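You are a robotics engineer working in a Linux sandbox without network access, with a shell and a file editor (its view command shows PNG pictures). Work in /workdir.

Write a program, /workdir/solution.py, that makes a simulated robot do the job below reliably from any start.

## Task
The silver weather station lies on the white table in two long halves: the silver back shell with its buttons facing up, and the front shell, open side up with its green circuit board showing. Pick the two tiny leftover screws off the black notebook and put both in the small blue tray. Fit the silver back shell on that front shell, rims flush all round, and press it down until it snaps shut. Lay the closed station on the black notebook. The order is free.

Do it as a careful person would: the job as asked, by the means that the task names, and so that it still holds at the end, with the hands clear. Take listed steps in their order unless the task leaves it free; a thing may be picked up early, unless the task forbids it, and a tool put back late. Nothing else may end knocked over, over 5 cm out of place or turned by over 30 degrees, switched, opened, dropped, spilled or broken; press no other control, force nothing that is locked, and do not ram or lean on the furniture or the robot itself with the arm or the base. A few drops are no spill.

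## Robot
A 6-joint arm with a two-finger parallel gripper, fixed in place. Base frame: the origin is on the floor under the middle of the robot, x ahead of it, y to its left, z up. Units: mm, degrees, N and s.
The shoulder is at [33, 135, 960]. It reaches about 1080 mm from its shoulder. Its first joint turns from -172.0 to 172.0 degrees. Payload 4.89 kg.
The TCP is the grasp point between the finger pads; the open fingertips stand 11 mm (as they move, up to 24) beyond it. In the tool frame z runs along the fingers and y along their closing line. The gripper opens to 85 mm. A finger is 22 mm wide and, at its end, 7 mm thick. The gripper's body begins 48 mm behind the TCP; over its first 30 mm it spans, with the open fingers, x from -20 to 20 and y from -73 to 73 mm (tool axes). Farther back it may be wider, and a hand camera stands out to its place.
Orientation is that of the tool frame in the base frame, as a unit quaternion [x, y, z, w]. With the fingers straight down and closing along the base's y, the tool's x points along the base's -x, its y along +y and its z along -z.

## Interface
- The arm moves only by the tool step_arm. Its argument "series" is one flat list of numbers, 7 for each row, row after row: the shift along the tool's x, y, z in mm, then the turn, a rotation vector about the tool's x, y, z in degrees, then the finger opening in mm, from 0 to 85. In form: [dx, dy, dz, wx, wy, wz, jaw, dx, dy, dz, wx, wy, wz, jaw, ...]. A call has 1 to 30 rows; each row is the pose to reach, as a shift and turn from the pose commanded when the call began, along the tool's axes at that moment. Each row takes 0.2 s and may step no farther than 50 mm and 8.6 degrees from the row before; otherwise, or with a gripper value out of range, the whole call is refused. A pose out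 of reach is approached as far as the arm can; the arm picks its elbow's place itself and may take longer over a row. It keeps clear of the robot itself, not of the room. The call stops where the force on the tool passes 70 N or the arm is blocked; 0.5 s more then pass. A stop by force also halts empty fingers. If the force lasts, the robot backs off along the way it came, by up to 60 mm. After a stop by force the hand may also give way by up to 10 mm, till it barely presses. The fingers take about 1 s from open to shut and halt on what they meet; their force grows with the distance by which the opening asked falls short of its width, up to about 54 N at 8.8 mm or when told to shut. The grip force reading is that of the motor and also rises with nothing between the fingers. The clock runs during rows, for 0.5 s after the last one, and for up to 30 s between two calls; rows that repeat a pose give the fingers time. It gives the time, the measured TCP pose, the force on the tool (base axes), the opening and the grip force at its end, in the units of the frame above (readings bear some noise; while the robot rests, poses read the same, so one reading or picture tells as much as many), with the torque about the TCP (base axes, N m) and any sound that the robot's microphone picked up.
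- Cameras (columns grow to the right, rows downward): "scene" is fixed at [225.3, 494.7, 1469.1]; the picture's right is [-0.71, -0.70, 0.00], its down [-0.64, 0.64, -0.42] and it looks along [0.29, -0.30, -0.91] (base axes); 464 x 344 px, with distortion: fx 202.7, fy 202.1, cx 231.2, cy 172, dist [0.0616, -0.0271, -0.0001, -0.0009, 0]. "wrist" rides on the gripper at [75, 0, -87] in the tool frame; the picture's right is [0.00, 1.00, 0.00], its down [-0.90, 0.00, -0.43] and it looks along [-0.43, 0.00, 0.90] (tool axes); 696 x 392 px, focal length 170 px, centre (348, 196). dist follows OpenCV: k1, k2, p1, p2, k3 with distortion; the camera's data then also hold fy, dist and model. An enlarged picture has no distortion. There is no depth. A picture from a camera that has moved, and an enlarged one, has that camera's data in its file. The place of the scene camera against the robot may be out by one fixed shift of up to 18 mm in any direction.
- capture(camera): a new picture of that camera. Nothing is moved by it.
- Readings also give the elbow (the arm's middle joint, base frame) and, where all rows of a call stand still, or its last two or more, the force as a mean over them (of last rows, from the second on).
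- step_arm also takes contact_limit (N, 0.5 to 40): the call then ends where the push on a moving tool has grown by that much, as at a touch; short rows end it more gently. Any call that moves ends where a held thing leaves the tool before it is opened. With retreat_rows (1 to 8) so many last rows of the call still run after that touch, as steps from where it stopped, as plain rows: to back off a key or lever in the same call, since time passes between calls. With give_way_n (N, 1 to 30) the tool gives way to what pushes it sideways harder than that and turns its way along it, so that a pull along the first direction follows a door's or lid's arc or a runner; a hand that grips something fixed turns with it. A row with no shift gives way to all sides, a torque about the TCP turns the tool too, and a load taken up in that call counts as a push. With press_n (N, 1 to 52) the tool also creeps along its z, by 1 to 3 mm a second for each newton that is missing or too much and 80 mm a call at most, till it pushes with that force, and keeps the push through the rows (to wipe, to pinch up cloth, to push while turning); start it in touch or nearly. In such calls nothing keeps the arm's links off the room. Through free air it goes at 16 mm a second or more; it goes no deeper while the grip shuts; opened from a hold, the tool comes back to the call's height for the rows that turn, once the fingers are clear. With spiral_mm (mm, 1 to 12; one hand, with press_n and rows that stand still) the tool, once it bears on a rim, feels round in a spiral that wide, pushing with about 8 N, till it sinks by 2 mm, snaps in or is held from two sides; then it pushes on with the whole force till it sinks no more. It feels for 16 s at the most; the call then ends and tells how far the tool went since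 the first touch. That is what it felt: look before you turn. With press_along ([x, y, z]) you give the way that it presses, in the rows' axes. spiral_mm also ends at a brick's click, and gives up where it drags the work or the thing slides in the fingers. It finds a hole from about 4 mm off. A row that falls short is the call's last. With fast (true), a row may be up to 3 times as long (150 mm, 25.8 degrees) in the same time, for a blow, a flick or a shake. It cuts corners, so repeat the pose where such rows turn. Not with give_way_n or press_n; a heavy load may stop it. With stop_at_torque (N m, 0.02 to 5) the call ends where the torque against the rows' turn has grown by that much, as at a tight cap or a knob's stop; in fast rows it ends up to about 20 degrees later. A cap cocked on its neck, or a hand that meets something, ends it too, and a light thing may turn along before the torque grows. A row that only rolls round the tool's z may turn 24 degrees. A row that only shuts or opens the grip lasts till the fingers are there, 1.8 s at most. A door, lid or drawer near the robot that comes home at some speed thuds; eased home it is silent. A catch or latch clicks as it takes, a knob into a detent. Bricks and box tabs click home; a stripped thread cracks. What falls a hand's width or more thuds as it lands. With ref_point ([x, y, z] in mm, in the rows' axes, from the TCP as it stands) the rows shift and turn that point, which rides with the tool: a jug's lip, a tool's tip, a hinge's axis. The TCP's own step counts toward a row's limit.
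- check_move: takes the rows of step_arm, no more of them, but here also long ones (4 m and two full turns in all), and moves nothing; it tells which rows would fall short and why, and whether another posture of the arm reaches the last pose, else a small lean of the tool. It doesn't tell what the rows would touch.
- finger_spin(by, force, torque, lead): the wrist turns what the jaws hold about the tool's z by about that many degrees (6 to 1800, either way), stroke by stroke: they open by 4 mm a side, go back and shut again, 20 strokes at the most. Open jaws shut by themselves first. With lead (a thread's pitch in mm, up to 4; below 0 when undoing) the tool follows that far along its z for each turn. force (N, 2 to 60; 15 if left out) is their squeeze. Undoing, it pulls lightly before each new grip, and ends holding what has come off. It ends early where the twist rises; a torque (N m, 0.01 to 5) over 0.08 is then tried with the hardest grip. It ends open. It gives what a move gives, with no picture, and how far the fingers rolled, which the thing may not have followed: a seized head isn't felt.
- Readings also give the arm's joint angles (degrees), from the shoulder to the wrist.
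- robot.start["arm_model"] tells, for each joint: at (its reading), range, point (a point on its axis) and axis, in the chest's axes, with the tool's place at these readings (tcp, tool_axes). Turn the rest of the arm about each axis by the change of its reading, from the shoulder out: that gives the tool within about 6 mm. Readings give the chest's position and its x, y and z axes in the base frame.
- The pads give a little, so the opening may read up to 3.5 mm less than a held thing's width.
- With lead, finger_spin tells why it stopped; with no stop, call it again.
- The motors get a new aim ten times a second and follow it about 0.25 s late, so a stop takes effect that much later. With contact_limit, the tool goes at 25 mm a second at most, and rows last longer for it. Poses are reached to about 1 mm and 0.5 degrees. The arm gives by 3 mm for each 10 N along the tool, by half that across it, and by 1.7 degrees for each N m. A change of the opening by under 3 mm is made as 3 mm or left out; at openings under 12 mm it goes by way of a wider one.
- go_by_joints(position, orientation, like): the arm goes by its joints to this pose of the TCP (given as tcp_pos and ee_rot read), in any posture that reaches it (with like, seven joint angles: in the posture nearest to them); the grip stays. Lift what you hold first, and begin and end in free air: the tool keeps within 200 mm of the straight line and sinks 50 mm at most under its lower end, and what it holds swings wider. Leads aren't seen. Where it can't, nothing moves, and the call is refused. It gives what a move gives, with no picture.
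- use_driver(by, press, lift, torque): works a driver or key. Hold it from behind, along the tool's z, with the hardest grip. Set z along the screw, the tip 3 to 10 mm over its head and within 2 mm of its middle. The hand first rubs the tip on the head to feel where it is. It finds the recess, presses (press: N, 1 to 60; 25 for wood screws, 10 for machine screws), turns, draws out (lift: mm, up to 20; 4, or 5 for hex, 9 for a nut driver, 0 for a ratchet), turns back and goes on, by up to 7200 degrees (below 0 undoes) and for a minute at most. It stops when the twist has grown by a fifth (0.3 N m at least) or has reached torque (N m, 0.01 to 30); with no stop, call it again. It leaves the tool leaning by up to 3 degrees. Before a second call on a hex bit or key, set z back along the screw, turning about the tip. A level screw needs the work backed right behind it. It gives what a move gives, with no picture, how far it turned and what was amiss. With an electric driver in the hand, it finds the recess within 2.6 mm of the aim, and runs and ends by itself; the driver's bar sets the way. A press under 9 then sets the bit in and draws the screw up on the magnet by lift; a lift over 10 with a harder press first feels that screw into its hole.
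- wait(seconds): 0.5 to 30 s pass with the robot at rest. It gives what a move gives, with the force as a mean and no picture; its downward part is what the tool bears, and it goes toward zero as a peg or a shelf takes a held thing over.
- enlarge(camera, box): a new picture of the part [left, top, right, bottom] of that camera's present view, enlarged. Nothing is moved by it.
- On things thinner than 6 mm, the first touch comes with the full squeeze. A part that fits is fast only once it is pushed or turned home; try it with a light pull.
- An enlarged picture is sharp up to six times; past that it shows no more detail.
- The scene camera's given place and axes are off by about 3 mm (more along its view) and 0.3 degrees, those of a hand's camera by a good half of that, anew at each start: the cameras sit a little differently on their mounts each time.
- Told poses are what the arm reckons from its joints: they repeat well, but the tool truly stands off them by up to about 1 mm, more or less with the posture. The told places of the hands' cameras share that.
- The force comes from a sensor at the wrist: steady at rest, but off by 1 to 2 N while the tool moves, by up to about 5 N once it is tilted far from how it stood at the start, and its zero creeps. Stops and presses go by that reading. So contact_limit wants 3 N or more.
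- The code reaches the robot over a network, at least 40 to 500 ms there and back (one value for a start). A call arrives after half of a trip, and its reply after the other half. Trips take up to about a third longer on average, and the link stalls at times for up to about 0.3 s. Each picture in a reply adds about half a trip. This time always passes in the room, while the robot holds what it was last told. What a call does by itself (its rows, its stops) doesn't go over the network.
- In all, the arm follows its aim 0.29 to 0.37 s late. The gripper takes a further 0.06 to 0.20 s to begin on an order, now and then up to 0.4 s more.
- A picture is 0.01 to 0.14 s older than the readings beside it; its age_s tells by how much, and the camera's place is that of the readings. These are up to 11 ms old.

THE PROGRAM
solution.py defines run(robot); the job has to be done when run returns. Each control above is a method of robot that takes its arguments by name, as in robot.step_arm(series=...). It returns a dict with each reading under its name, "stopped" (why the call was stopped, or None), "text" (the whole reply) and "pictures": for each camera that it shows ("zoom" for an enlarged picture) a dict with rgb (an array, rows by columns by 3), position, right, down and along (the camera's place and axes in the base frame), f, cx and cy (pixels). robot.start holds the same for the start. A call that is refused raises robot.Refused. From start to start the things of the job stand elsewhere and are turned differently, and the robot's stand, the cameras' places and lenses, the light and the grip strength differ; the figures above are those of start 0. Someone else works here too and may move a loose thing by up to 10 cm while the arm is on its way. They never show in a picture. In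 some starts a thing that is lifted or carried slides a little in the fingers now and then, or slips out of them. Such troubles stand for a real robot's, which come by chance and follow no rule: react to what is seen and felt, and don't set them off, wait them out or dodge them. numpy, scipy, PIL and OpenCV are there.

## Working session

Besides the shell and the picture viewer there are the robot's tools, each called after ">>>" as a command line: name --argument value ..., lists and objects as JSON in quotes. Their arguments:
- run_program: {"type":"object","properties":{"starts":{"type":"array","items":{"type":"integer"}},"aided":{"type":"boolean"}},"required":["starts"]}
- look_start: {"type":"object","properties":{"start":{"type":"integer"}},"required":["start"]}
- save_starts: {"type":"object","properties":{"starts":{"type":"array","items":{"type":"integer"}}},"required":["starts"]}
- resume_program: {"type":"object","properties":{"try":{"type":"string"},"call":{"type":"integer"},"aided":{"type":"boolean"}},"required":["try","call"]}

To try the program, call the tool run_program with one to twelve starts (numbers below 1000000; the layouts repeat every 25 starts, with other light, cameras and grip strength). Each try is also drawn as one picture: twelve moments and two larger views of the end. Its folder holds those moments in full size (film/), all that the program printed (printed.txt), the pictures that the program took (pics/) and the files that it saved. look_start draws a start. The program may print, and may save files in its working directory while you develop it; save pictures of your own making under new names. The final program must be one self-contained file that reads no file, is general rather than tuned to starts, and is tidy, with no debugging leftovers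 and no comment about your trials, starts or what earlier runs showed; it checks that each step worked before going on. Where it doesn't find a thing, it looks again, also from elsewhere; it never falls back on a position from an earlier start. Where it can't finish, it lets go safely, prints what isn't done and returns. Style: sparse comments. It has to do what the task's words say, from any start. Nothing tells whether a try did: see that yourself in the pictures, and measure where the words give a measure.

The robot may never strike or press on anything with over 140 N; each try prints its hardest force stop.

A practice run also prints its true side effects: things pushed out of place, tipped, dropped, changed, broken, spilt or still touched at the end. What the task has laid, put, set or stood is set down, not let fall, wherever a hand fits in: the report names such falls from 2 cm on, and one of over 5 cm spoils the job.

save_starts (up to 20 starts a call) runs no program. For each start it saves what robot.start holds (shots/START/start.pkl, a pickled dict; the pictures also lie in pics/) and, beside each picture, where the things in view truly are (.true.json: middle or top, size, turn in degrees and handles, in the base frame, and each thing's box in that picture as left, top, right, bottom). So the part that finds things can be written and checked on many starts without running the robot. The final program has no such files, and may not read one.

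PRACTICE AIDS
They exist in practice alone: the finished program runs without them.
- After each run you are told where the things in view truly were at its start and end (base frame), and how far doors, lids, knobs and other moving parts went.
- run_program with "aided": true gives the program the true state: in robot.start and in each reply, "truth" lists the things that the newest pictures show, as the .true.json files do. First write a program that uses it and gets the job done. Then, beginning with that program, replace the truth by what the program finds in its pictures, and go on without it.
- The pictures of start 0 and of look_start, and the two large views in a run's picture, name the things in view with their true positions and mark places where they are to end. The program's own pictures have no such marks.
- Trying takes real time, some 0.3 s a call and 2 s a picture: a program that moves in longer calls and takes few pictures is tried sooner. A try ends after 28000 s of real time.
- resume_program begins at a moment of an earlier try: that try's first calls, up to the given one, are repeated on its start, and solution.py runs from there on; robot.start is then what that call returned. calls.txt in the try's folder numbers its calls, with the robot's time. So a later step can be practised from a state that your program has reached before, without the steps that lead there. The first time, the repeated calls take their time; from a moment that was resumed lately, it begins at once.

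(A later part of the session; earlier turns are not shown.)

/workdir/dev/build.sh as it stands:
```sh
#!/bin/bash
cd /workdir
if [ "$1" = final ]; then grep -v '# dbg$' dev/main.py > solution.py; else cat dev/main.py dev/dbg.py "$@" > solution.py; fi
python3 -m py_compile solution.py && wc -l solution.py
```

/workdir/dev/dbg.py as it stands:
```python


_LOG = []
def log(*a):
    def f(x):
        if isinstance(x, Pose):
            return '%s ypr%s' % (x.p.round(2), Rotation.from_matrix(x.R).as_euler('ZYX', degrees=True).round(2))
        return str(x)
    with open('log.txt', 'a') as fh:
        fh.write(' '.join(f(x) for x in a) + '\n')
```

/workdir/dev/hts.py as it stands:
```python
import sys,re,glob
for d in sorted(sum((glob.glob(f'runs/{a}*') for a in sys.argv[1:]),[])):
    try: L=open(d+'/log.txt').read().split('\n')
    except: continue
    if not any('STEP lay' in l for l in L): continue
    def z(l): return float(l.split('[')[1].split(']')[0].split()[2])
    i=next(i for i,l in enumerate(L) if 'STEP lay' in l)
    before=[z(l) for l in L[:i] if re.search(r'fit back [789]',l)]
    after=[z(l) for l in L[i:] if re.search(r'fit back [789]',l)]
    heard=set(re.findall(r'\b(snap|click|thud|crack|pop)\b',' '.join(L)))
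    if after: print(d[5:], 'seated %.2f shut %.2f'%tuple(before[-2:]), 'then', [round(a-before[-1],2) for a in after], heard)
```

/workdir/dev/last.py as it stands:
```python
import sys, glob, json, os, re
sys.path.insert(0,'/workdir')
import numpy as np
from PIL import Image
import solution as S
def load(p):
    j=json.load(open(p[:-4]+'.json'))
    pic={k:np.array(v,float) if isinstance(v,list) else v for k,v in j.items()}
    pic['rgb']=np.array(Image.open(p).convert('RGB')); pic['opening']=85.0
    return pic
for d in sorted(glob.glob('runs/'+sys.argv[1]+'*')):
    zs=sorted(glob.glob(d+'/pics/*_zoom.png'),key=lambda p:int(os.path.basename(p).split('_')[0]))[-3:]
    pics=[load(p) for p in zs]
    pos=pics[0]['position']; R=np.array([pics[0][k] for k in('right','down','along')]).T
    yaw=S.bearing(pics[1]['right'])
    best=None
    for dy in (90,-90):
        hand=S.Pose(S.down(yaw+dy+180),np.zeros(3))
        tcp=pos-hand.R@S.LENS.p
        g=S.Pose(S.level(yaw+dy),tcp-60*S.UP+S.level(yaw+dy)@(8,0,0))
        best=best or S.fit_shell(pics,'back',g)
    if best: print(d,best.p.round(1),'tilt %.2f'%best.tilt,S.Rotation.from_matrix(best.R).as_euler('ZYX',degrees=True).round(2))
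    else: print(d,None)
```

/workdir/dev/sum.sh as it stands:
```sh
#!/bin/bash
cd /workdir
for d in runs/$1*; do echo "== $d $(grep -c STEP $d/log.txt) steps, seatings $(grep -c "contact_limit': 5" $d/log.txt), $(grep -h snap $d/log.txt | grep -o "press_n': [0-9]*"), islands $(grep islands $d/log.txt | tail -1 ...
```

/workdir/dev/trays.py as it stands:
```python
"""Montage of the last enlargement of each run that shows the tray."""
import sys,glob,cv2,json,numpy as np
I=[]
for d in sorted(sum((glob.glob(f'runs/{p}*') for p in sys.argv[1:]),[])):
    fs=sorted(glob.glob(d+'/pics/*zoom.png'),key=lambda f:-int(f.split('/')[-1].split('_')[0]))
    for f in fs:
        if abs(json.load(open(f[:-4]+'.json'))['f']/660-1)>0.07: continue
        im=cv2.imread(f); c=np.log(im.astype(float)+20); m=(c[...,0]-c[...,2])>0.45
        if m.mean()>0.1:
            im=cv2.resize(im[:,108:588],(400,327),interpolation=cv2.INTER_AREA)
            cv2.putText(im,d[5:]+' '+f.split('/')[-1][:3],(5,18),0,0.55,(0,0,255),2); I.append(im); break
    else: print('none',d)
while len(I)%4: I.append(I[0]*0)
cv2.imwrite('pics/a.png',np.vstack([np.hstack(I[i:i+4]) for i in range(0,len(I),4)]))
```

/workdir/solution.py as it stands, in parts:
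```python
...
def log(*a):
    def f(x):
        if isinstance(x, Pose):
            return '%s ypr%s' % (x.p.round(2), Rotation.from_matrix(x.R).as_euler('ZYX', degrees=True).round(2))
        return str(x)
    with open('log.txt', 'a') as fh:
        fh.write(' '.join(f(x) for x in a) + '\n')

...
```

```bash
cd /workdir && dev/sum.sh 050; python3 dev/hts.py 050; for d in runs/050*; do echo "$d"; grep -E "fit front" $d/log.txt | head -1 | cut -c1-70; grep misfit $d/log.txt | tail -3; awk '/STEP lay/{f=1} f' $d/log.txt | grep 'fit back' | awk '{printf "%s/%s ", $3,$4}'; echo; done
```

```text
== runs/050_start401 3 steps, seatings 2, press_n': 30, islands  [(8, -11, -4), (13, 11, 0)]
extra (0, 0, -5) 1183
== runs/050_start408 3 steps, seatings 2, press_n': 38, islands  [(14, -11, 1), (13, 10, 8)]
extra (0, 0, -7) 1394
== runs/050_start411 3 steps, seatings 2, press_n': 38, islands  [(13, 14, -9), (12, -9, -8)]
     > 162.6 [704.5, 350.4, 803.5] [0.1, 0.1, -0.7] 0.0 0.0 {} stopped in row 4: the held thing left the tool; the commanded pose 
MISS
     > 178.2 [704.3, 351.6, 802.7] [-0.2, 0.7, -0.3] 0.0 44.5 {} stopped in row 4: the held thing left the tool; the commanded pos
MISS
     > 192.7 [705.2, 353.1, 799.9] [0.4, 0.4, 1.9] 0.0 46.1 {} stopped in row 4: the held thing left the tool; the commanded pose 
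MISS
extra (0, 0, 0) 1299
== runs/050_start416 3 steps, seatings 2, press_n': 45, islands  [(11, -11, -1), (13, 20, 3)]
     > 121.3 [758.6, 242.3, 800.4] [0.4, -0.5, 1.5] 0.0 37.9 {} stopped in row 3: the held thing left the tool; the commanded pose
MISS
extra (0, 0, 7) 1240
050_start401 seated 799.59 shut 798.54 then [-0.19, 12.86] {'snap'}
050_start408 seated 799.58 shut 798.41 then [-0.11, 13.12] {'snap'}
050_start411 seated 785.13 shut 783.98 then [0.07, 13.08] {'snap'}
050_start416 seated 786.31 shut 785.14 then [0.09, 13.04] {'snap'}
runs/050_start401
   fit front 12 14 0.42 [494.92 496.48 779.24] ypr[-44.92  -0.22   0.1
   misfit [[0.06, 0.95, 20.19], [0.06, -0.44, 20.74]]
   misfit [[0.24, 0.99, 20.03], [0.23, -0.41, 20.67]]
   misfit [[0.25, 0.93, 18.97], [0.24, 0.09, 19.62]]
9/9 6/6 6/6 6/6 9/9 
runs/050_start408
   fit front 12 14 0.79 [494.78 495.92 779.27] ypr[-4.478e+01 -3.000e-
   misfit [[-0.44, 0.04, 20.18], [-0.44, 0.05, 20.19]]
   misfit [[-0.38, 0.23, 20.22], [-0.38, 0.3, 20.39]]
   misfit [[-0.41, 0.38, 19.07], [-0.41, 0.63, 19.21]]
9/9 6/6 6/6 6/6 9/9 
runs/050_start411
   fit front 12 14 0.34 [568.66 564.05 764.95] ypr[-44.92  -0.05  -0.0
   misfit [[-0.3, 0.22, 20.08], [-0.31, 1.03, 20.11]]
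   misfit [[0.08, -0.24, 20.15], [0.08, 0.7, 20.22]]
   misfit [[-0.18, 0.34, 18.97], [-0.18, 0.91, 19.1]]
9/9 6/6 6/6 6/6 9/9 
runs/050_start416
   fit front 12 14 0.28 [533.81 455.48 766.1 ] ypr[-44.93   0.24   0.1
   misfit [[-0.13, -0.1, 20.64], [-0.13, 0.07, 19.89]]
   misfit [[-0.36, -0.23, 20.76], [-0.36, 0.09, 19.67]]
   misfit [[-0.05, -0.33, 19.53], [-0.05, 0.23, 18.56]]
9/9 5/5 5/5 5/5 9/9 
```

```bash
cd /workdir && cp dev/main.py dev/main_v5.py && dev/build.sh final && md5sum solution.py && grep -c "dbg\|log(" solution.py; grep -n "log(" solution.py; awk 'length>120' solution.py | wc -l; grep -n "BACK\b" solution.py | cut -c1-100
```

```text
960 solution.py
33b19b286d48395f8014780502fd975e  solution.py
2
161:    return np.log(rgb.astype(np.float32).mean(2) + 20)
165:    c = np.log(rgb.astype(np.float32) + 20)
0
24:BACK = 19.5             # top of the loose back shell over the table
202:    'back': Look(draw_back, brightness, (112, 27), (BACK, RIM + SHUT, COVER + RIM + SHUT), 360, 
```

>>> run_program --starts '[500,502,504,506,508,510,512,514,516,518,520,522]' --aided false

```text
start 500: the program ran to its end; ended at 266 s after 220 calls; force stops 0; side effects: none; picture: runs/051_start500/film.png
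truly, at the start (base frame, mm): screw tray middle [720.0, 652.0, 770.0], turned -144.0 degrees; silver weather station middle [566.0, 495.0, 767.0], turned -45.0 degrees; notebook middle [750.0, 283.0, 766.0], turned 45.0 degrees
truly, at the end (base frame, mm): screw tray middle [720.0, 651.0, 770.0], turned -145.0 degrees; silver weather station middle [758.0, 281.0, 780.0], turned -45.0 degrees; notebook middle [758.0, 281.0, 766.0], turned 45.0 degrees; silver station back shell middle [758.0, 281.0, 794.0], turned -45.0 degrees; silver station unit button middle [794.0, 254.0, 802.0], slid to -0.0 (shut 0.0, open 1.0); silver station hour button middle [785.0, 245.0, 802.0], slid to -0.0 (shut 0.0, open 1.0); silver station channel button middle [802.0, 262.0, 802.0], slid to -0.0 (shut 0.0, open 1.0); silver station alarm button middle [777.0, 237.0, 802.0], slid to -0.0 (shut 0.0, open 1.0); silver station battery cover middle [707.0, 332.0, 804.0], turned -45.0 degrees; stand cord middle [865.0, 501.0, 765.0]; charger second slot spring middle [965.0, 474.0, 783.0], slid to -0.0 (shut 0.0, open 2.0); charger start button middle [1031.0, 416.0, 788.0], slid to -0.0 (shut 0.0, open 1.0); charger first slot spring middle [983.0, 494.0, 783.0], slid to -0.0 (shut 0.0, open 2.0); battery charger middle [1015.0, 449.0, 773.0], turned -41.0 degrees; stand adapter plug middle [1190.0, 196.0, 890.0], turned -135.0 degrees; sponge middle [1131.0, 502.0, 776.0]
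truly, parts that move: silver station alarm button slides from 0 (shut) to 1 (open) mm: -0 at the start, -0 to -0 on the way, -0 at the end; silver station hour button slides from 0 (shut) to 1 (open) mm: -0 at the start, -0 to -0 on the way, -0 at the end; silver station unit button slides from 0 (shut) to 1 (open) mm: -0 at the start, -0 to -0 on the way, -0 at the end; silver station channel button slides from 0 (shut) to 1 (open) mm: -0 at the start, -0 to -0 on the way, -0 at the end; silver station talk button slides from 0 (shut) to 1 (open) mm: -0 at the start, -0 to -0 on the way, -0 at the end; tester button slides from 0 (shut) to 1 (open) mm: -0 at the start, -0 to -0 on the way, -0 at the end; charger second slot spring slides from 0 (shut) to 2 (open) mm: -0 at the start, -0 to -0 on the way, -0 at the end; charger first slot spring slides from 0 (shut) to 2 (open) mm: -0 at the start, -0 to -0 on the way, -0 at the end

start 502: the program ran to its end; ended at 229 s after 203 calls; force stops 0; side effects: none; picture: runs/051_start502/film.png
truly, at the start (base frame, mm): screw tray middle [828.0, 404.0, 769.0], turned 48.0 degrees; silver weather station middle [530.0, 530.0, 767.0], turned -45.0 degrees; notebook middle [714.0, 318.0, 766.0], turned 45.0 degrees
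truly, at the end (base frame, mm): screw tray middle [825.0, 404.0, 769.0], turned 49.0 degrees; silver weather station middle [719.0, 320.0, 780.0], turned -45.0 degrees; notebook middle [721.0, 316.0, 766.0], turned 45.0 degrees; silver station back shell middle [719.0, 320.0, 794.0], turned -45.0 degrees; silver station unit button middle [755.0, 292.0, 802.0], slid to -0.0 (shut 0.0, open 1.0); silver station hour button middle [747.0, 283.0, 802.0], slid to -0.0 (shut 0.0, open 1.0); silver station channel button middle [764.0, 300.0, 802.0], slid to -0.0 (shut 0.0, open 1.0); silver station alarm button middle [739.0, 275.0, 802.0], slid to -0.0 (shut 0.0, open 1.0); silver station battery cover middle [669.0, 370.0, 804.0], turned -45.0 degrees; stand cord middle [829.0, 536.0, 765.0]; charger second slot spring middle [930.0, 509.0, 783.0], slid to -0.0 (shut 0.0, open 2.0); charger start button middle [996.0, 451.0, 788.0], slid to -0.0 (shut 0.0, open 1.0); charger first slot spring middle [948.0, 530.0, 783.0], slid to -0.0 (shut 0.0, open 2.0); battery charger middle [979.0, 484.0, 773.0], turned -41.0 degrees; stand adapter plug middle [1155.0, 231.0, 890.0], turned -135.0 degrees; sponge middle [1096.0, 537.0, 776.0]
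truly, parts that move: silver station alarm button slides from 0 (shut) to 1 (open) mm: -0 at the start, -0 to -0 on the way, -0 at the end; silver station hour button slides from 0 (shut) to 1 (open) mm: -0 at the start, -0 to -0 on the way, -0 at the end; silver station talk button slides from 0 (shut) to 1 (open) mm: -0 at the start, -0 to -0 on the way, -0 at the end; tester button slides from 0 (shut) to 1 (open) mm: -0 at the start, -0 to -0 on the way, -0 at the end; battery tester slot spring slides from 0 (shut) to 2 (open) mm: -0 at the start, -0 to -0 on the way, -0 at the end; silver station unit button slides from 0 (shut) to 1 (open) mm: -0 at the start, -0 to -0 on the way, -0 at the end; silver station channel button slides from 0 (shut) to 1 (open) mm: -0 at the start, -0 to -0 on the way, -0 at the end; charger start button slides from 0 (shut) to 1 (open) mm: -0 at the start, -0 to -0 on the way, -0 at the end

start 504: the program ran to its end; ended at 258 s after 199 calls; force stops 0; side effects: none; picture: runs/051_start504/film.png
truly, at the start (base frame, mm): screw tray middle [618.0, 677.0, 768.0], turned -54.0 degrees; silver weather station middle [601.0, 531.0, 767.0], turned -45.0 degrees; notebook middle [785.0, 319.0, 766.0], turned 45.0 degrees
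truly, at the end (base frame, mm): screw tray middle [618.0, 677.0, 768.0], turned -54.0 degrees; silver weather station middle [786.0, 317.0, 780.0], turned -45.0 degrees; notebook middle [785.0, 319.0, 766.0], turned 45.0 degrees; silver station back shell middle [786.0, 317.0, 794.0], turned -45.0 degrees; silver station hour button middle [813.0, 281.0, 802.0], slid to -0.0 (shut 0.0, open 1.0); silver station unit button middle [822.0, 289.0, 802.0], slid to -0.0 (shut 0.0, open 1.0); silver station alarm button middle [804.0, 272.0, 802.0], slid to -0.0 (shut 0.0, open 1.0); silver station channel button middle [830.0, 298.0, 802.0], slid to -0.0 (shut 0.0, open 1.0); silver station battery cover middle [736.0, 368.0, 804.0], turned -45.0 degrees; stand cord middle [900.0, 536.0, 765.0]; charger second slot spring middle [1000.0, 510.0, 783.0], slid to -0.0 (shut 0.0, open 2.0); charger start button middle [1066.0, 452.0, 788.0], slid to -0.0 (shut 0.0, open 1.0); charger first slot spring middle [1018.0, 530.0, 783.0], slid to -0.0 (shut 0.0, open 2.0); battery charger middle [1050.0, 485.0, 773.0], turned -41.0 degrees; stand adapter plug middle [1225.0, 232.0, 890.0], turned -135.0 degrees
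truly, parts that move: silver station alarm button slides from 0 (shut) to 1 (open) mm: -0 at the start, -0 to -0 on the way, -0 at the end; silver station hour button slides from 0 (shut) to 1 (open) mm: -0 at the start, -0 to -0 on the way, -0 at the end; silver station unit button slides from 0 (shut) to 1 (open) mm: -0 at the start, -0 to -0 on the way, -0 at the end; silver station talk button slides from 0 (shut) to 1 (open) mm: -0 at the start, -0 to -0 on the way, -0 at the end; silver station channel button slides from 0 (shut) to 1 (open) mm: -0 at the start, -0 to -0 on the way, -0 at the end; sensor channel switch slides from 0 (shut) to 16 (open) mm: 0 at the start, 0 to 0 on the way, 0 at the end; charger second slot spring slides from 0 (shut) to 2 (open) mm: -0 at the start, -0 to -0 on the way, -0 at the end; charger start button slides from 0 (shut) to 1 (open) mm: -0 at the start, -0 to -0 on the way, -0 at the end

start 506: the program ran to its end; ended at 235 s after 213 calls; force stops 0; side effects: none; picture: runs/051_start506/film.png
truly, at the start (base frame, mm): screw tray middle [555.0, 777.0, 768.0], turned 55.0 degrees; silver weather station middle [566.0, 566.0, 767.0], turned -45.0 degrees; notebook middle [750.0, 354.0, 766.0], turned 45.0 degrees
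truly, at the end (base frame, mm): screw tray middle [555.0, 777.0, 768.0], turned 56.0 degrees; silver weather station middle [759.0, 350.0, 780.0], turned -45.0 degrees; notebook middle [756.0, 353.0, 766.0], turned 45.0 degrees; silver station back shell middle [759.0, 350.0, 794.0], turned -45.0 degrees; silver station hour button middle [787.0, 314.0, 802.0], slid to -0.0 (shut 0.0, open 1.0); silver station unit button middle [796.0, 323.0, 802.0], slid to -0.0 (shut 0.0, open 1.0); silver station alarm button middle [779.0, 306.0, 802.0], slid to -0.0 (shut 0.0, open 1.0); silver station channel button middle [804.0, 332.0, 802.0], slid to -0.0 (shut 0.0, open 1.0); silver station battery cover middle [708.0, 401.0, 804.0], turned -45.0 degrees; stand cord middle [865.0, 571.0, 765.0]; charger second slot spring middle [965.0, 545.0, 783.0], slid to -0.0 (shut 0.0, open 2.0); charger start button middle [1031.0, 487.0, 788.0], slid to -0.0 (shut 0.0, open 1.0); charger first slot spring middle [983.0, 565.0, 783.0], slid to -0.0 (shut 0.0, open 2.0); battery charger middle [1015.0, 520.0, 773.0], turned -41.0 degrees; stand adapter plug middle [1190.0, 267.0, 890.0], turned -135.0 degrees; sponge middle [1131.0, 573.0, 776.0]
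truly, parts that move: silver station alarm button slides from 0 (shut) to 1 (open) mm: -0 at the start, -0 to -0 on the way, -0 at the end; silver station talk button slides from 0 (shut) to 1 (open) mm: -0 at the start, -0 to -0 on the way, -0 at the end; tester button slides from 0 (shut) to 1 (open) mm: -0 at the start, -0 to -0 on the way, -0 at the end; silver station hour button slides from 0 (shut) to 1 (open) mm: -0 at the start, -0 to -0 on the way, -0 at the end; silver station unit button slides from 0 (shut) to 1 (open) mm: -0 at the start, -0 to -0 on the way, -0 at the end; silver station channel button slides from 0 (shut) to 1 (open) mm: -0 at the start, -0 to -0 on the way, -0 at the end; battery tester slot spring slides from 0 (shut) to 2 (open) mm: -0 at the start, -0 to -0 on the way, -0 at the end; charger first slot spring slides from 0 (shut) to 2 (open) mm: -0 at the start, -0 to -0 on the way, -0 at the end

start 508: the program ran to its end; ended at 212 s after 199 calls; force stops 0; side effects: none; picture: runs/051_start508/film.png
truly, at the start (base frame, mm): screw tray middle [813.0, 581.0, 768.0], turned 27.0 degrees; silver weather station middle [495.0, 495.0, 767.0], turned -45.0 degrees; notebook middle [679.0, 283.0, 766.0], turned 45.0 degrees; silver station back shell middle [283.0, 707.0, 770.0], turned -45.0 degrees; silver station battery cover middle [232.0, 758.0, 779.0], turned -45.0 degrees
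truly, at the end (base frame, mm): screw tray middle [813.0, 581.0, 768.0], turned 27.0 degrees; silver weather station middle [682.0, 280.0, 780.0], turned -45.0 degrees; notebook middle [682.0, 282.0, 766.0], turned 45.0 degrees; silver station back shell middle [682.0, 280.0, 794.0], turned -45.0 degrees; silver station hour button middle [709.0, 244.0, 802.0], slid to -0.0 (shut 0.0, open 1.0); silver station unit button middle [718.0, 252.0, 802.0], slid to -0.0 (shut 0.0, open 1.0); silver station alarm button middle [701.0, 236.0, 802.0], slid to -0.0 (shut 0.0, open 1.0); silver station channel button middle [726.0, 261.0, 802.0], slid to -0.0 (shut 0.0, open 1.0); silver station battery cover middle [631.0, 331.0, 804.0], turned -45.0 degrees; stand cord middle [794.0, 501.0, 765.0]; charger second slot spring middle [895.0, 474.0, 783.0], slid to -0.0 (shut 0.0, open 2.0); charger start button middle [960.0, 416.0, 788.0], slid to -0.0 (shut 0.0, open 1.0); charger first slot spring middle [912.0, 494.0, 783.0], slid to -0.0 (shut 0.0, open 2.0); battery charger middle [944.0, 449.0, 773.0], turned -41.0 degrees
truly, parts that move: silver station alarm button slides from 0 (shut) to 1 (open) mm: -0 at the start, -0 to -0 on the way, -0 at the end; silver station hour button slides from 0 (shut) to 1 (open) mm: -0 at the start, -0 to -0 on the way, -0 at the end; silver station talk button slides from 0 (shut) to 1 (open) mm: -0 at the start, -0 to -0 on the way, -0 at the end; tester button slides from 0 (shut) to 1 (open) mm: -0 at the start, -0 to -0 on the way, -0 at the end; silver station unit button slides from 0 (shut) to 1 (open) mm: -0 at the start, -0 to -0 on the way, -0 at the end; silver station channel button slides from 0 (shut) to 1 (open)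 mm: -0 at the start, -0 to -0 on the way, -0 at the end; battery tester slot spring slides from 0 (shut) to 2 (open) mm: -0 at the start, -0 to -0 on the way, -0 at the end; charger start button slides from 0 (shut) to 1 (open) mm: -0 at the start, -0 to -0 on the way, -0 at the end

start 510: the program ran to its end; ended at 221 s after 198 calls; force stops 0; side effects: none; picture: runs/051_start510/film.png
truly, at the start (base frame, mm): screw tray middle [624.0, 719.0, 770.0], turned 91.0 degrees; silver weather station middle [530.0, 530.0, 767.0], turned -45.0 degrees; notebook middle [714.0, 318.0, 766.0], turned 45.0 degrees
truly, at the end (base frame, mm): screw tray middle [623.0, 719.0, 769.0], turned 91.0 degrees; silver weather station middle [717.0, 321.0, 780.0], turned -44.0 degrees; notebook middle [717.0, 318.0, 766.0], turned 46.0 degrees; silver station back shell middle [717.0, 321.0, 794.0], turned -44.0 degrees; silver station hour button middle [745.0, 285.0, 802.0], slid to -0.0 (shut 0.0, open 1.0); silver station unit button middle [753.0, 294.0, 802.0], slid to -0.0 (shut 0.0, open 1.0); silver station alarm button middle [736.0, 276.0, 802.0], slid to -0.0 (shut 0.0, open 1.0); silver station channel button middle [762.0, 302.0, 802.0], slid to -0.0 (shut 0.0, open 1.0); silver station battery cover middle [666.0, 371.0, 804.0], turned -44.0 degrees; stand cord middle [830.0, 536.0, 765.0]; charger second slot spring middle [930.0, 509.0, 783.0], slid to -0.0 (shut 0.0, open 2.0); charger start button middle [996.0, 451.0, 788.0], slid to -0.0 (shut 0.0, open 1.0); charger first slot spring middle [948.0, 530.0, 783.0], slid to -0.0 (shut 0.0, open 2.0); battery charger middle [979.0, 484.0, 773.0], turned -41.0 degrees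; stand adapter plug middle [1155.0, 231.0, 890.0], turned -135.0 degrees; sponge middle [1096.0, 537.0, 776.0]
truly, parts that move: silver station alarm button slides from 0 (shut) to 1 (open) mm: -0 at the start, -0 to -0 on the way, -0 at the end; silver station hour button slides from 0 (shut) to 1 (open) mm: -0 at the start, -0 to -0 on the way, -0 at the end; silver station unit button slides from 0 (shut) to 1 (open) mm: -0 at the start, -0 to -0 on the way, -0 at the end; silver station talk button slides from 0 (shut) to 1 (open) mm: -0 at the start, -0 to -0 on the way, -0 at the end; tester button slides from 0 (shut) to 1 (open) mm: -0 at the start, -0 to -0 on the way, -0 at the end; battery tester slot spring slides from 0 (shut) to 2 (open) mm: -0 at the start, -0 to -0 on the way, -0 at the end; silver station channel button slides from 0 (shut) to 1 (open) mm: -0 at the start, -0 to -0 on the way, -0 at the end; charger second slot spring slides from 0 (shut) to 2 (open) mm: -0 at the start, -0 to -0 on the way, -0 at the end

start 512: the program ran to its end; ended at 251 s after 203 calls; force stops 0; side effects: none; picture: runs/051_start512/film.png
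truly, at the start (base frame, mm): screw tray middle [822.0, 599.0, 768.0], turned -122.0 degrees; silver weather station middle [495.0, 566.0, 767.0], turned -45.0 degrees; notebook middle [679.0, 354.0, 766.0], turned 45.0 degrees
truly, at the end (base frame, mm): screw tray middle [822.0, 599.0, 768.0], turned -122.0 degrees; case screw middle [833.0, 617.0, 766.0], turned -54.0 degrees; silver weather station middle [683.0, 351.0, 780.0], turned -45.0 degrees; notebook middle [682.0, 352.0, 766.0], turned 45.0 degrees; silver station back shell middle [683.0, 351.0, 794.0], turned -45.0 degrees; silver station unit button middle [719.0, 323.0, 802.0], slid to -0.0 (shut 0.0, open 1.0); silver station hour button middle [711.0, 315.0, 802.0], slid to -0.0 (shut 0.0, open 1.0); silver station channel button middle [728.0, 332.0, 802.0], slid to -0.0 (shut 0.0, open 1.0); silver station alarm button middle [702.0, 306.0, 802.0], slid to -0.0 (shut 0.0, open 1.0); silver station battery cover middle [633.0, 401.0, 804.0], turned -45.0 degrees; stand cord middle [794.0, 571.0, 765.0]; charger second slot spring middle [895.0, 545.0, 783.0], slid to -0.0 (shut 0.0, open 2.0); charger start button middle [960.0, 487.0, 788.0], slid to -0.0 (shut 0.0, open 1.0); charger first slot spring middle [912.0, 565.0, 783.0], slid to -0.0 (shut 0.0, open 2.0); battery charger middle [944.0, 520.0, 773.0], turned -41.0 degrees; sponge middle [1061.0, 573.0, 776.0]
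truly, parts that move: silver station alarm button slides from 0 (shut) to 1 (open) mm: -0 at the start, -0 to -0 on the way, -0 at the end; silver station talk button slides from 0 (shut) to 1 (open) mm: -0 at the start, -0 to -0 on the way, -0 at the end; silver station hour button slides from 0 (shut) to 1 (open) mm: -0 at the start, -0 to -0 on the way, -0 at the end; silver station unit button slides from 0 (shut) to 1 (open) mm: -0 at the start, -0 to -0 on the way, -0 at the end; silver station channel button slides from 0 (shut) to 1 (open) mm: -0 at the start, -0 to -0 on the way, -0 at the end; clamp lamp button slides from 0 (shut) to 2 (open) mm: -0 at the start, -0 to -0 on the way, -0 at the end; charger start button slides from 0 (shut) to 1 (open) mm: -0 at the start, -0 to -0 on the way, -0 at the end; grey station talk button slides from 0 (shut) to 1 (open) mm: -0 at the start, -0 to -0 on the way, -0 at the end

start 514: the program ran to its end; ended at 578 s after 692 calls; force stops 0; side effects: none; picture: runs/051_start514/film.png
truly, at the start (base frame, mm): screw tray middle [529.0, 721.0, 768.0], turned 134.0 degrees; silver weather station middle [530.0, 530.0, 767.0], turned -45.0 degrees; notebook middle [714.0, 318.0, 766.0], turned 45.0 degrees
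truly, at the end (base frame, mm): case screw middle [522.0, 731.0, 765.0], turned -36.0 degrees; screw tray middle [529.0, 721.0, 768.0], turned 134.0 degrees; case screw middle [538.0, 714.0, 766.0], turned 159.0 degrees; silver weather station middle [723.0, 317.0, 780.0], turned -44.0 degrees; notebook middle [720.0, 317.0, 766.0], turned 46.0 degrees; weather station stand middle [568.0, 956.0, 789.0], turned -89.0 degrees; cross-head screwdriver middle [413.0, 901.0, 769.0], turned -25.0 degrees; grey station front shell middle [720.0, 944.0, 784.0], turned -83.0 degrees; grey station back shell middle [745.0, 932.0, 769.0], turned -78.0 degrees; grey station battery cover middle [838.0, 755.0, 762.0], turned -109.0 degrees; stand cord middle [829.0, 536.0, 765.0]; toffee bag middle [881.0, 858.0, 769.0]; outdoor sensor middle [389.0, 1075.0, 773.0], turned -37.0 degrees; silver station battery cover middle [671.0, 366.0, 804.0], turned -44.0 degrees; sensor cover middle [360.0, 1097.0, 786.0], turned -37.0 degrees
truly, parts that move: silver station alarm button slides from 0 (shut) to 1 (open) mm: -0 at the start, -0 to -0 on the way, -0 at the end; silver station hour button slides from 0 (shut) to 1 (open) mm: -0 at the start, -0 to -0 on the way, -0 at the end; silver station talk button slides from 0 (shut) to 1 (open) mm: -0 at the start, -0 to -0 on the way, -0 at the end; tester button slides from 0 (shut) to 1 (open) mm: -0 at the start, -0 to -0 on the way, -0 at the end; silver station unit button slides from 0 (shut) to 1 (open) mm: -0 at the start, -0 to -0 on the way, -0 at the end; silver station channel button slides from 0 (shut) to 1 (open) mm: -0 at the start, -0 to -0 on the way, -0 at the end; charger first slot spring slides from 0 (shut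) to 2 (open) mm: -0 at the start, -0 to -0 on the way, -0 at the end; charger start button slides from 0 (shut) to 1 (open) mm: -0 at the start, -0 to -0 on the way, -0 at the end
clear_screws: stopped in row 4: the held thing left the tool; the commanded pose is now the measured one
clear_screws: a screw is not in the tray
clear_screws: a screw is not in the tray
clear_screws: a screw is not in the tray

start 516: the program ran to its end; ended at 286 s after 195 calls; force stops 0; side effects: none; picture: runs/051_start516/film.png
truly, at the start (base frame, mm): screw tray middle [691.0, 549.0, 768.0], turned -126.0 degrees; silver weather station middle [530.0, 460.0, 767.0], turned -45.0 degrees; notebook middle [714.0, 247.0, 766.0], turned 45.0 degrees
truly, at the end (base frame, mm): screw tray middle [691.0, 550.0, 768.0], turned -126.0 degrees; silver weather station middle [721.0, 248.0, 780.0], turned -44.0 degrees; notebook middle [718.0, 245.0, 766.0], turned 45.0 degrees; silver station back shell middle [721.0, 248.0, 794.0], turned -44.0 degrees; silver station hour button middle [749.0, 213.0, 802.0], slid to -0.0 (shut 0.0, open 1.0); silver station unit button middle [758.0, 221.0, 802.0], slid to -0.0 (shut 0.0, open 1.0); silver station alarm button middle [741.0, 204.0, 802.0], slid to -0.0 (shut 0.0, open 1.0); silver station channel button middle [766.0, 230.0, 802.0], slid to -0.0 (shut 0.0, open 1.0); silver station battery cover middle [670.0, 298.0, 804.0], turned -44.0 degrees; stand cord middle [829.0, 465.0, 765.0]; charger second slot spring middle [930.0, 439.0, 783.0], slid to -0.0 (shut 0.0, open 2.0); charger start button middle [996.0, 381.0, 788.0], slid to -0.0 (shut 0.0, open 1.0); charger first slot spring middle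 [948.0, 459.0, 783.0], slid to -0.0 (shut 0.0, open 2.0); battery charger middle [979.0, 414.0, 773.0], turned -41.0 degrees; stand adapter plug middle [1155.0, 160.0, 890.0], turned -135.0 degrees; sponge middle [1096.0, 467.0, 776.0]
truly, parts that move: silver station alarm button slides from 0 (shut) to 1 (open) mm: -0 at the start, -0 to -0 on the way, -0 at the end; silver station hour button slides from 0 (shut) to 1 (open) mm: -0 at the start, -0 to -0 on the way, -0 at the end; silver station unit button slides from 0 (shut) to 1 (open) mm: -0 at the start, -0 to -0 on the way, -0 at the end; silver station talk button slides from 0 (shut) to 1 (open) mm: -0 at the start, -0 to -0 on the way, -0 at the end; silver station channel button slides from 0 (shut) to 1 (open) mm: -0 at the start, -0 to -0 on the way, -0 at the end; charger second slot spring slides from 0 (shut) to 2 (open) mm: -0 at the start, -0 to -0 on the way, -0 at the end; charger start button slides from 0 (shut) to 1 (open) mm: -0 at the start, -0 to -0 on the way, -0 at the end; charger first slot spring slides from 0 (shut) to 2 (open) mm: -0 at the start, -0 to -0 on the way, -0 at the end

start 518: the program ran to its end; ended at 288 s after 225 calls; force stops 0; side effects: none; picture: runs/051_start518/film.png
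truly, at the start (base frame, mm): screw tray middle [913.0, 588.0, 768.0], turned -164.0 degrees; silver weather station middle [601.0, 530.0, 767.0], turned -45.0 degrees; notebook middle [785.0, 318.0, 766.0], turned 45.0 degrees; silver station back shell middle [389.0, 743.0, 770.0], turned -45.0 degrees
truly, at the end (base frame, mm): case screw middle [908.0, 601.0, 766.0], turned 118.0 degrees; screw tray middle [913.0, 588.0, 768.0], turned -163.0 degrees; case screw middle [938.0, 595.0, 766.0], turned -58.0 degrees; silver weather station middle [789.0, 323.0, 780.0], turned -44.0 degrees; notebook middle [791.0, 318.0, 766.0], turned 46.0 degrees; silver station back shell middle [789.0, 323.0, 794.0], turned -44.0 degrees; silver station unit button middle [826.0, 296.0, 802.0], slid to -0.0 (shut 0.0, open 1.0); silver station hour button middle [818.0, 287.0, 802.0], slid to -0.0 (shut 0.0, open 1.0); silver station channel button middle [834.0, 305.0, 802.0], slid to -0.0 (shut 0.0, open 1.0); silver station alarm button middle [809.0, 279.0, 802.0], slid to -0.0 (shut 0.0, open 1.0); silver station battery cover middle [738.0, 373.0, 804.0], turned -44.0 degrees; stand cord middle [900.0, 536.0, 765.0]; charger second slot spring middle [1001.0, 509.0, 783.0], slid to -0.0 (shut 0.0, open 2.0); charger start button middle [1067.0, 451.0, 788.0], slid to -0.0 (shut 0.0, open 1.0); charger first slot spring middle [1018.0, 530.0, 783.0], slid to -0.0 (shut 0.0, open 2.0); battery charger middle [1050.0, 484.0, 773.0], turned -41.0 degrees
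truly, parts that move: silver station alarm button slides from 0 (shut) to 1 (open) mm: -0 at the start, -0 to -0 on the way, -0 at the end; silver station hour button slides from 0 (shut) to 1 (open) mm: -0 at the start, -0 to -0 on the way, -0 at the end; silver station unit button slides from 0 (shut) to 1 (open) mm: -0 at the start, -0 to -0 on the way, -0 at the end; silver station talk button slides from 0 (shut) to 1 (open) mm: -0 at the start, -0 to -0 on the way, -0 at the end; tester button slides from 0 (shut) to 1 (open) mm: -0 at the start, -0 to -0 on the way, -0 at the end; silver station channel button slides from 0 (shut) to 1 (open) mm: -0 at the start, -0 to -0 on the way, -0 at the end; charger start button slides from 0 (shut) to 1 (open) mm: -0 at the start, -0 to -0 on the way, -0 at the end; grey station talk button slides from 0 (shut) to 1 (open) mm: -0 at the start, -0 to -0 on the way, -0 at the end

start 520: the program ran to its end; ended at 252 s after 200 calls; force stops 0; side effects: none; picture: runs/051_start520/film.png
truly, at the start (base frame, mm): screw tray middle [614.0, 732.0, 769.0], turned -147.0 degrees; silver weather station middle [530.0, 530.0, 767.0], turned -45.0 degrees; notebook middle [714.0, 318.0, 766.0], turned 45.0 degrees
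truly, at the end (base frame, mm): screw tray middle [613.0, 731.0, 769.0], turned -146.0 degrees; silver weather station middle [716.0, 321.0, 780.0], turned -45.0 degrees; notebook middle [713.0, 319.0, 766.0], turned 45.0 degrees; silver station back shell middle [716.0, 321.0, 794.0], turned -45.0 degrees; silver station hour button middle [744.0, 285.0, 802.0], slid to -0.0 (shut 0.0, open 1.0); silver station unit button middle [753.0, 293.0, 802.0], slid to -0.0 (shut 0.0, open 1.0); silver station alarm button middle [736.0, 276.0, 802.0], slid to -0.0 (shut 0.0, open 1.0); silver station channel button middle [761.0, 302.0, 802.0], slid to -0.0 (shut 0.0, open 1.0); silver station battery cover middle [666.0, 371.0, 804.0], turned -45.0 degrees; stand cord middle [830.0, 536.0, 765.0]; charger second slot spring middle [930.0, 509.0, 783.0], slid to -0.0 (shut 0.0, open 2.0); charger start button middle [996.0, 451.0, 788.0], slid to -0.0 (shut 0.0, open 1.0); charger first slot spring middle [948.0, 530.0, 783.0], slid to -0.0 (shut 0.0, open 2.0); battery charger middle [979.0, 484.0, 773.0], turned -41.0 degrees; stand adapter plug middle [1155.0, 231.0, 890.0], turned -135.0 degrees; sponge middle [1096.0, 537.0, 776.0]
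truly, parts that move: silver station alarm button slides from 0 (shut) to 1 (open) mm: -0 at the start, -0 to -0 on the way, -0 at the end; silver station hour button slides from 0 (shut) to 1 (open) mm: -0 at the start, -0 to -0 on the way, -0 at the end; silver station unit button slides from 0 (shut) to 1 (open) mm: -0 at the start, -0 to -0 on the way, -0 at the end; silver station talk button slides from 0 (shut) to 1 (open) mm: -0 at the start, -0 to -0 on the way, -0 at the end; tester button slides from 0 (shut) to 1 (open) mm: -0 at the start, -0 to -0 on the way, -0 at the end; silver station channel button slides from 0 (shut) to 1 (open) mm: -0 at the start, -0 to -0 on the way, -0 at the end; battery tester slot spring slides from 0 (shut) to 2 (open) mm: -0 at the start, -0 to -0 on the way, -0 at the end; sensor send button slides from 0 (shut) to 1 (open) mm: -0 at the start, -0 to -0 on the way, -0 at the end

start 522: the program ran to its end; ended at 239 s after 208 calls; force stops 0; side effects: none; picture: runs/051_start522/film.png
truly, at the start (base frame, mm): screw tray middle [636.0, 791.0, 769.0], turned -137.0 degrees; silver weather station middle [566.0, 566.0, 767.0], turned -45.0 degrees; notebook middle [750.0, 354.0, 766.0], turned 45.0 degrees
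truly, at the end (base frame, mm): screw tray middle [635.0, 791.0, 769.0], turned -137.0 degrees; silver weather station middle [750.0, 350.0, 780.0], turned -45.0 degrees; notebook middle [749.0, 354.0, 766.0], turned 45.0 degrees; silver station back shell middle [750.0, 350.0, 794.0], turned -45.0 degrees; silver station hour button middle [777.0, 314.0, 802.0], slid to -0.0 (shut 0.0, open 1.0); silver station unit button middle [786.0, 323.0, 802.0], slid to -0.0 (shut 0.0, open 1.0); silver station alarm button middle [769.0, 306.0, 802.0], slid to -0.0 (shut 0.0, open 1.0); silver station channel button middle [794.0, 331.0, 802.0], slid to -0.0 (shut 0.0, open 1.0); silver station battery cover middle [699.0, 401.0, 804.0], turned -45.0 degrees; stand cord middle [865.0, 571.0, 765.0]; charger second slot spring middle [965.0, 545.0, 783.0], slid to -0.0 (shut 0.0, open 2.0); charger start button middle [1031.0, 487.0, 788.0], slid to -0.0 (shut 0.0, open 1.0); charger first slot spring middle [983.0, 565.0, 783.0], slid to -0.0 (shut 0.0, open 2.0); battery charger middle [1015.0, 520.0, 773.0], turned -41.0 degrees
truly, parts that move: silver station alarm button slides from 0 (shut) to 1 (open) mm: -0 at the start, -0 to -0 on the way, -0 at the end; silver station hour button slides from 0 (shut) to 1 (open) mm: -0 at the start, -0 to -0 on the way, -0 at the end; silver station unit button slides from 0 (shut) to 1 (open) mm: -0 at the start, -0 to -0 on the way, -0 at the end; silver station channel button slides from 0 (shut) to 1 (open) mm: -0 at the start, -0 to -0 on the way, -0 at the end; silver station talk button slides from 0 (shut) to 1 (open) mm: -0 at the start, -0 to -0 on the way, -0 at the end; tester button slides from 0 (shut) to 1 (open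) mm: -0 at the start, -0 to -0 on the way, -0 at the end; sensor channel switch slides from 0 (shut) to 16 (open) mm: 0 at the start, 0 to 0 on the way, 0 at the end; charger first slot spring slides from 0 (shut) to 2 (open) mm: -0 at the start, -0 to -0 on the way, -0 at the end
```

```bash
cd /workdir && md5sum solution.py && for d in runs/051_*; do echo "$d: $(cat $d/printed.txt | cut -c1-70 | tr '\n' '|')"; done; python3 dev/trays.py 051; python3 dev/last.py 051 | cut -c1-60
```

```text
33b19b286d48395f8014780502fd975e  solution.py
runs/051_start500: 
runs/051_start502: 
runs/051_start504: 
runs/051_start506: 
runs/051_start508: 
runs/051_start510: 
runs/051_start512: 
runs/051_start514: clear_screws: stopped in row 4: the held thing left the tool; the comm|clear_screws: a screw is not in the tray|clear_screws: a screw is not in the tray|clear_screws: a screw is not in the tray|
runs/051_start516: 
runs/051_start518: 
runs/051_start520: 
runs/051_start522: 
runs/051_start500 [759.1 281.9 803.5] tilt 0.24 [-44.86   0.
runs/051_start502 [723.2 317.5 800.3] tilt 0.04 [-4.513e+01 
runs/051_start504 [786.1 317.1 803.8] tilt 0.07 [-4.516e+01 
runs/051_start506 [757.4 349.  804. ] tilt 0.19 [-4.464e+01 
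runs/051_start508 [681.6 280.6 803.6] tilt 0.16 [-4.502e+01 
runs/051_start510 [717.6 319.6 806. ] tilt 0.21 [-44.26   0.
runs/051_start512 [682.7 352.6 806.8] tilt 0.14 [-4.481e+01 
runs/051_start514 None
runs/051_start516 [722.3 247.2 803.4] tilt 0.18 [-4.396e+01 
runs/051_start518 [793.3 321.5 802.8] tilt 0.22 [-44.19  -0.
runs/051_start520 [716.4 319.5 806.8] tilt 0.15 [-44.82  -0.
runs/051_start522 [749.8 349.6 799.8] tilt 0.17 [-45.01   0.
```

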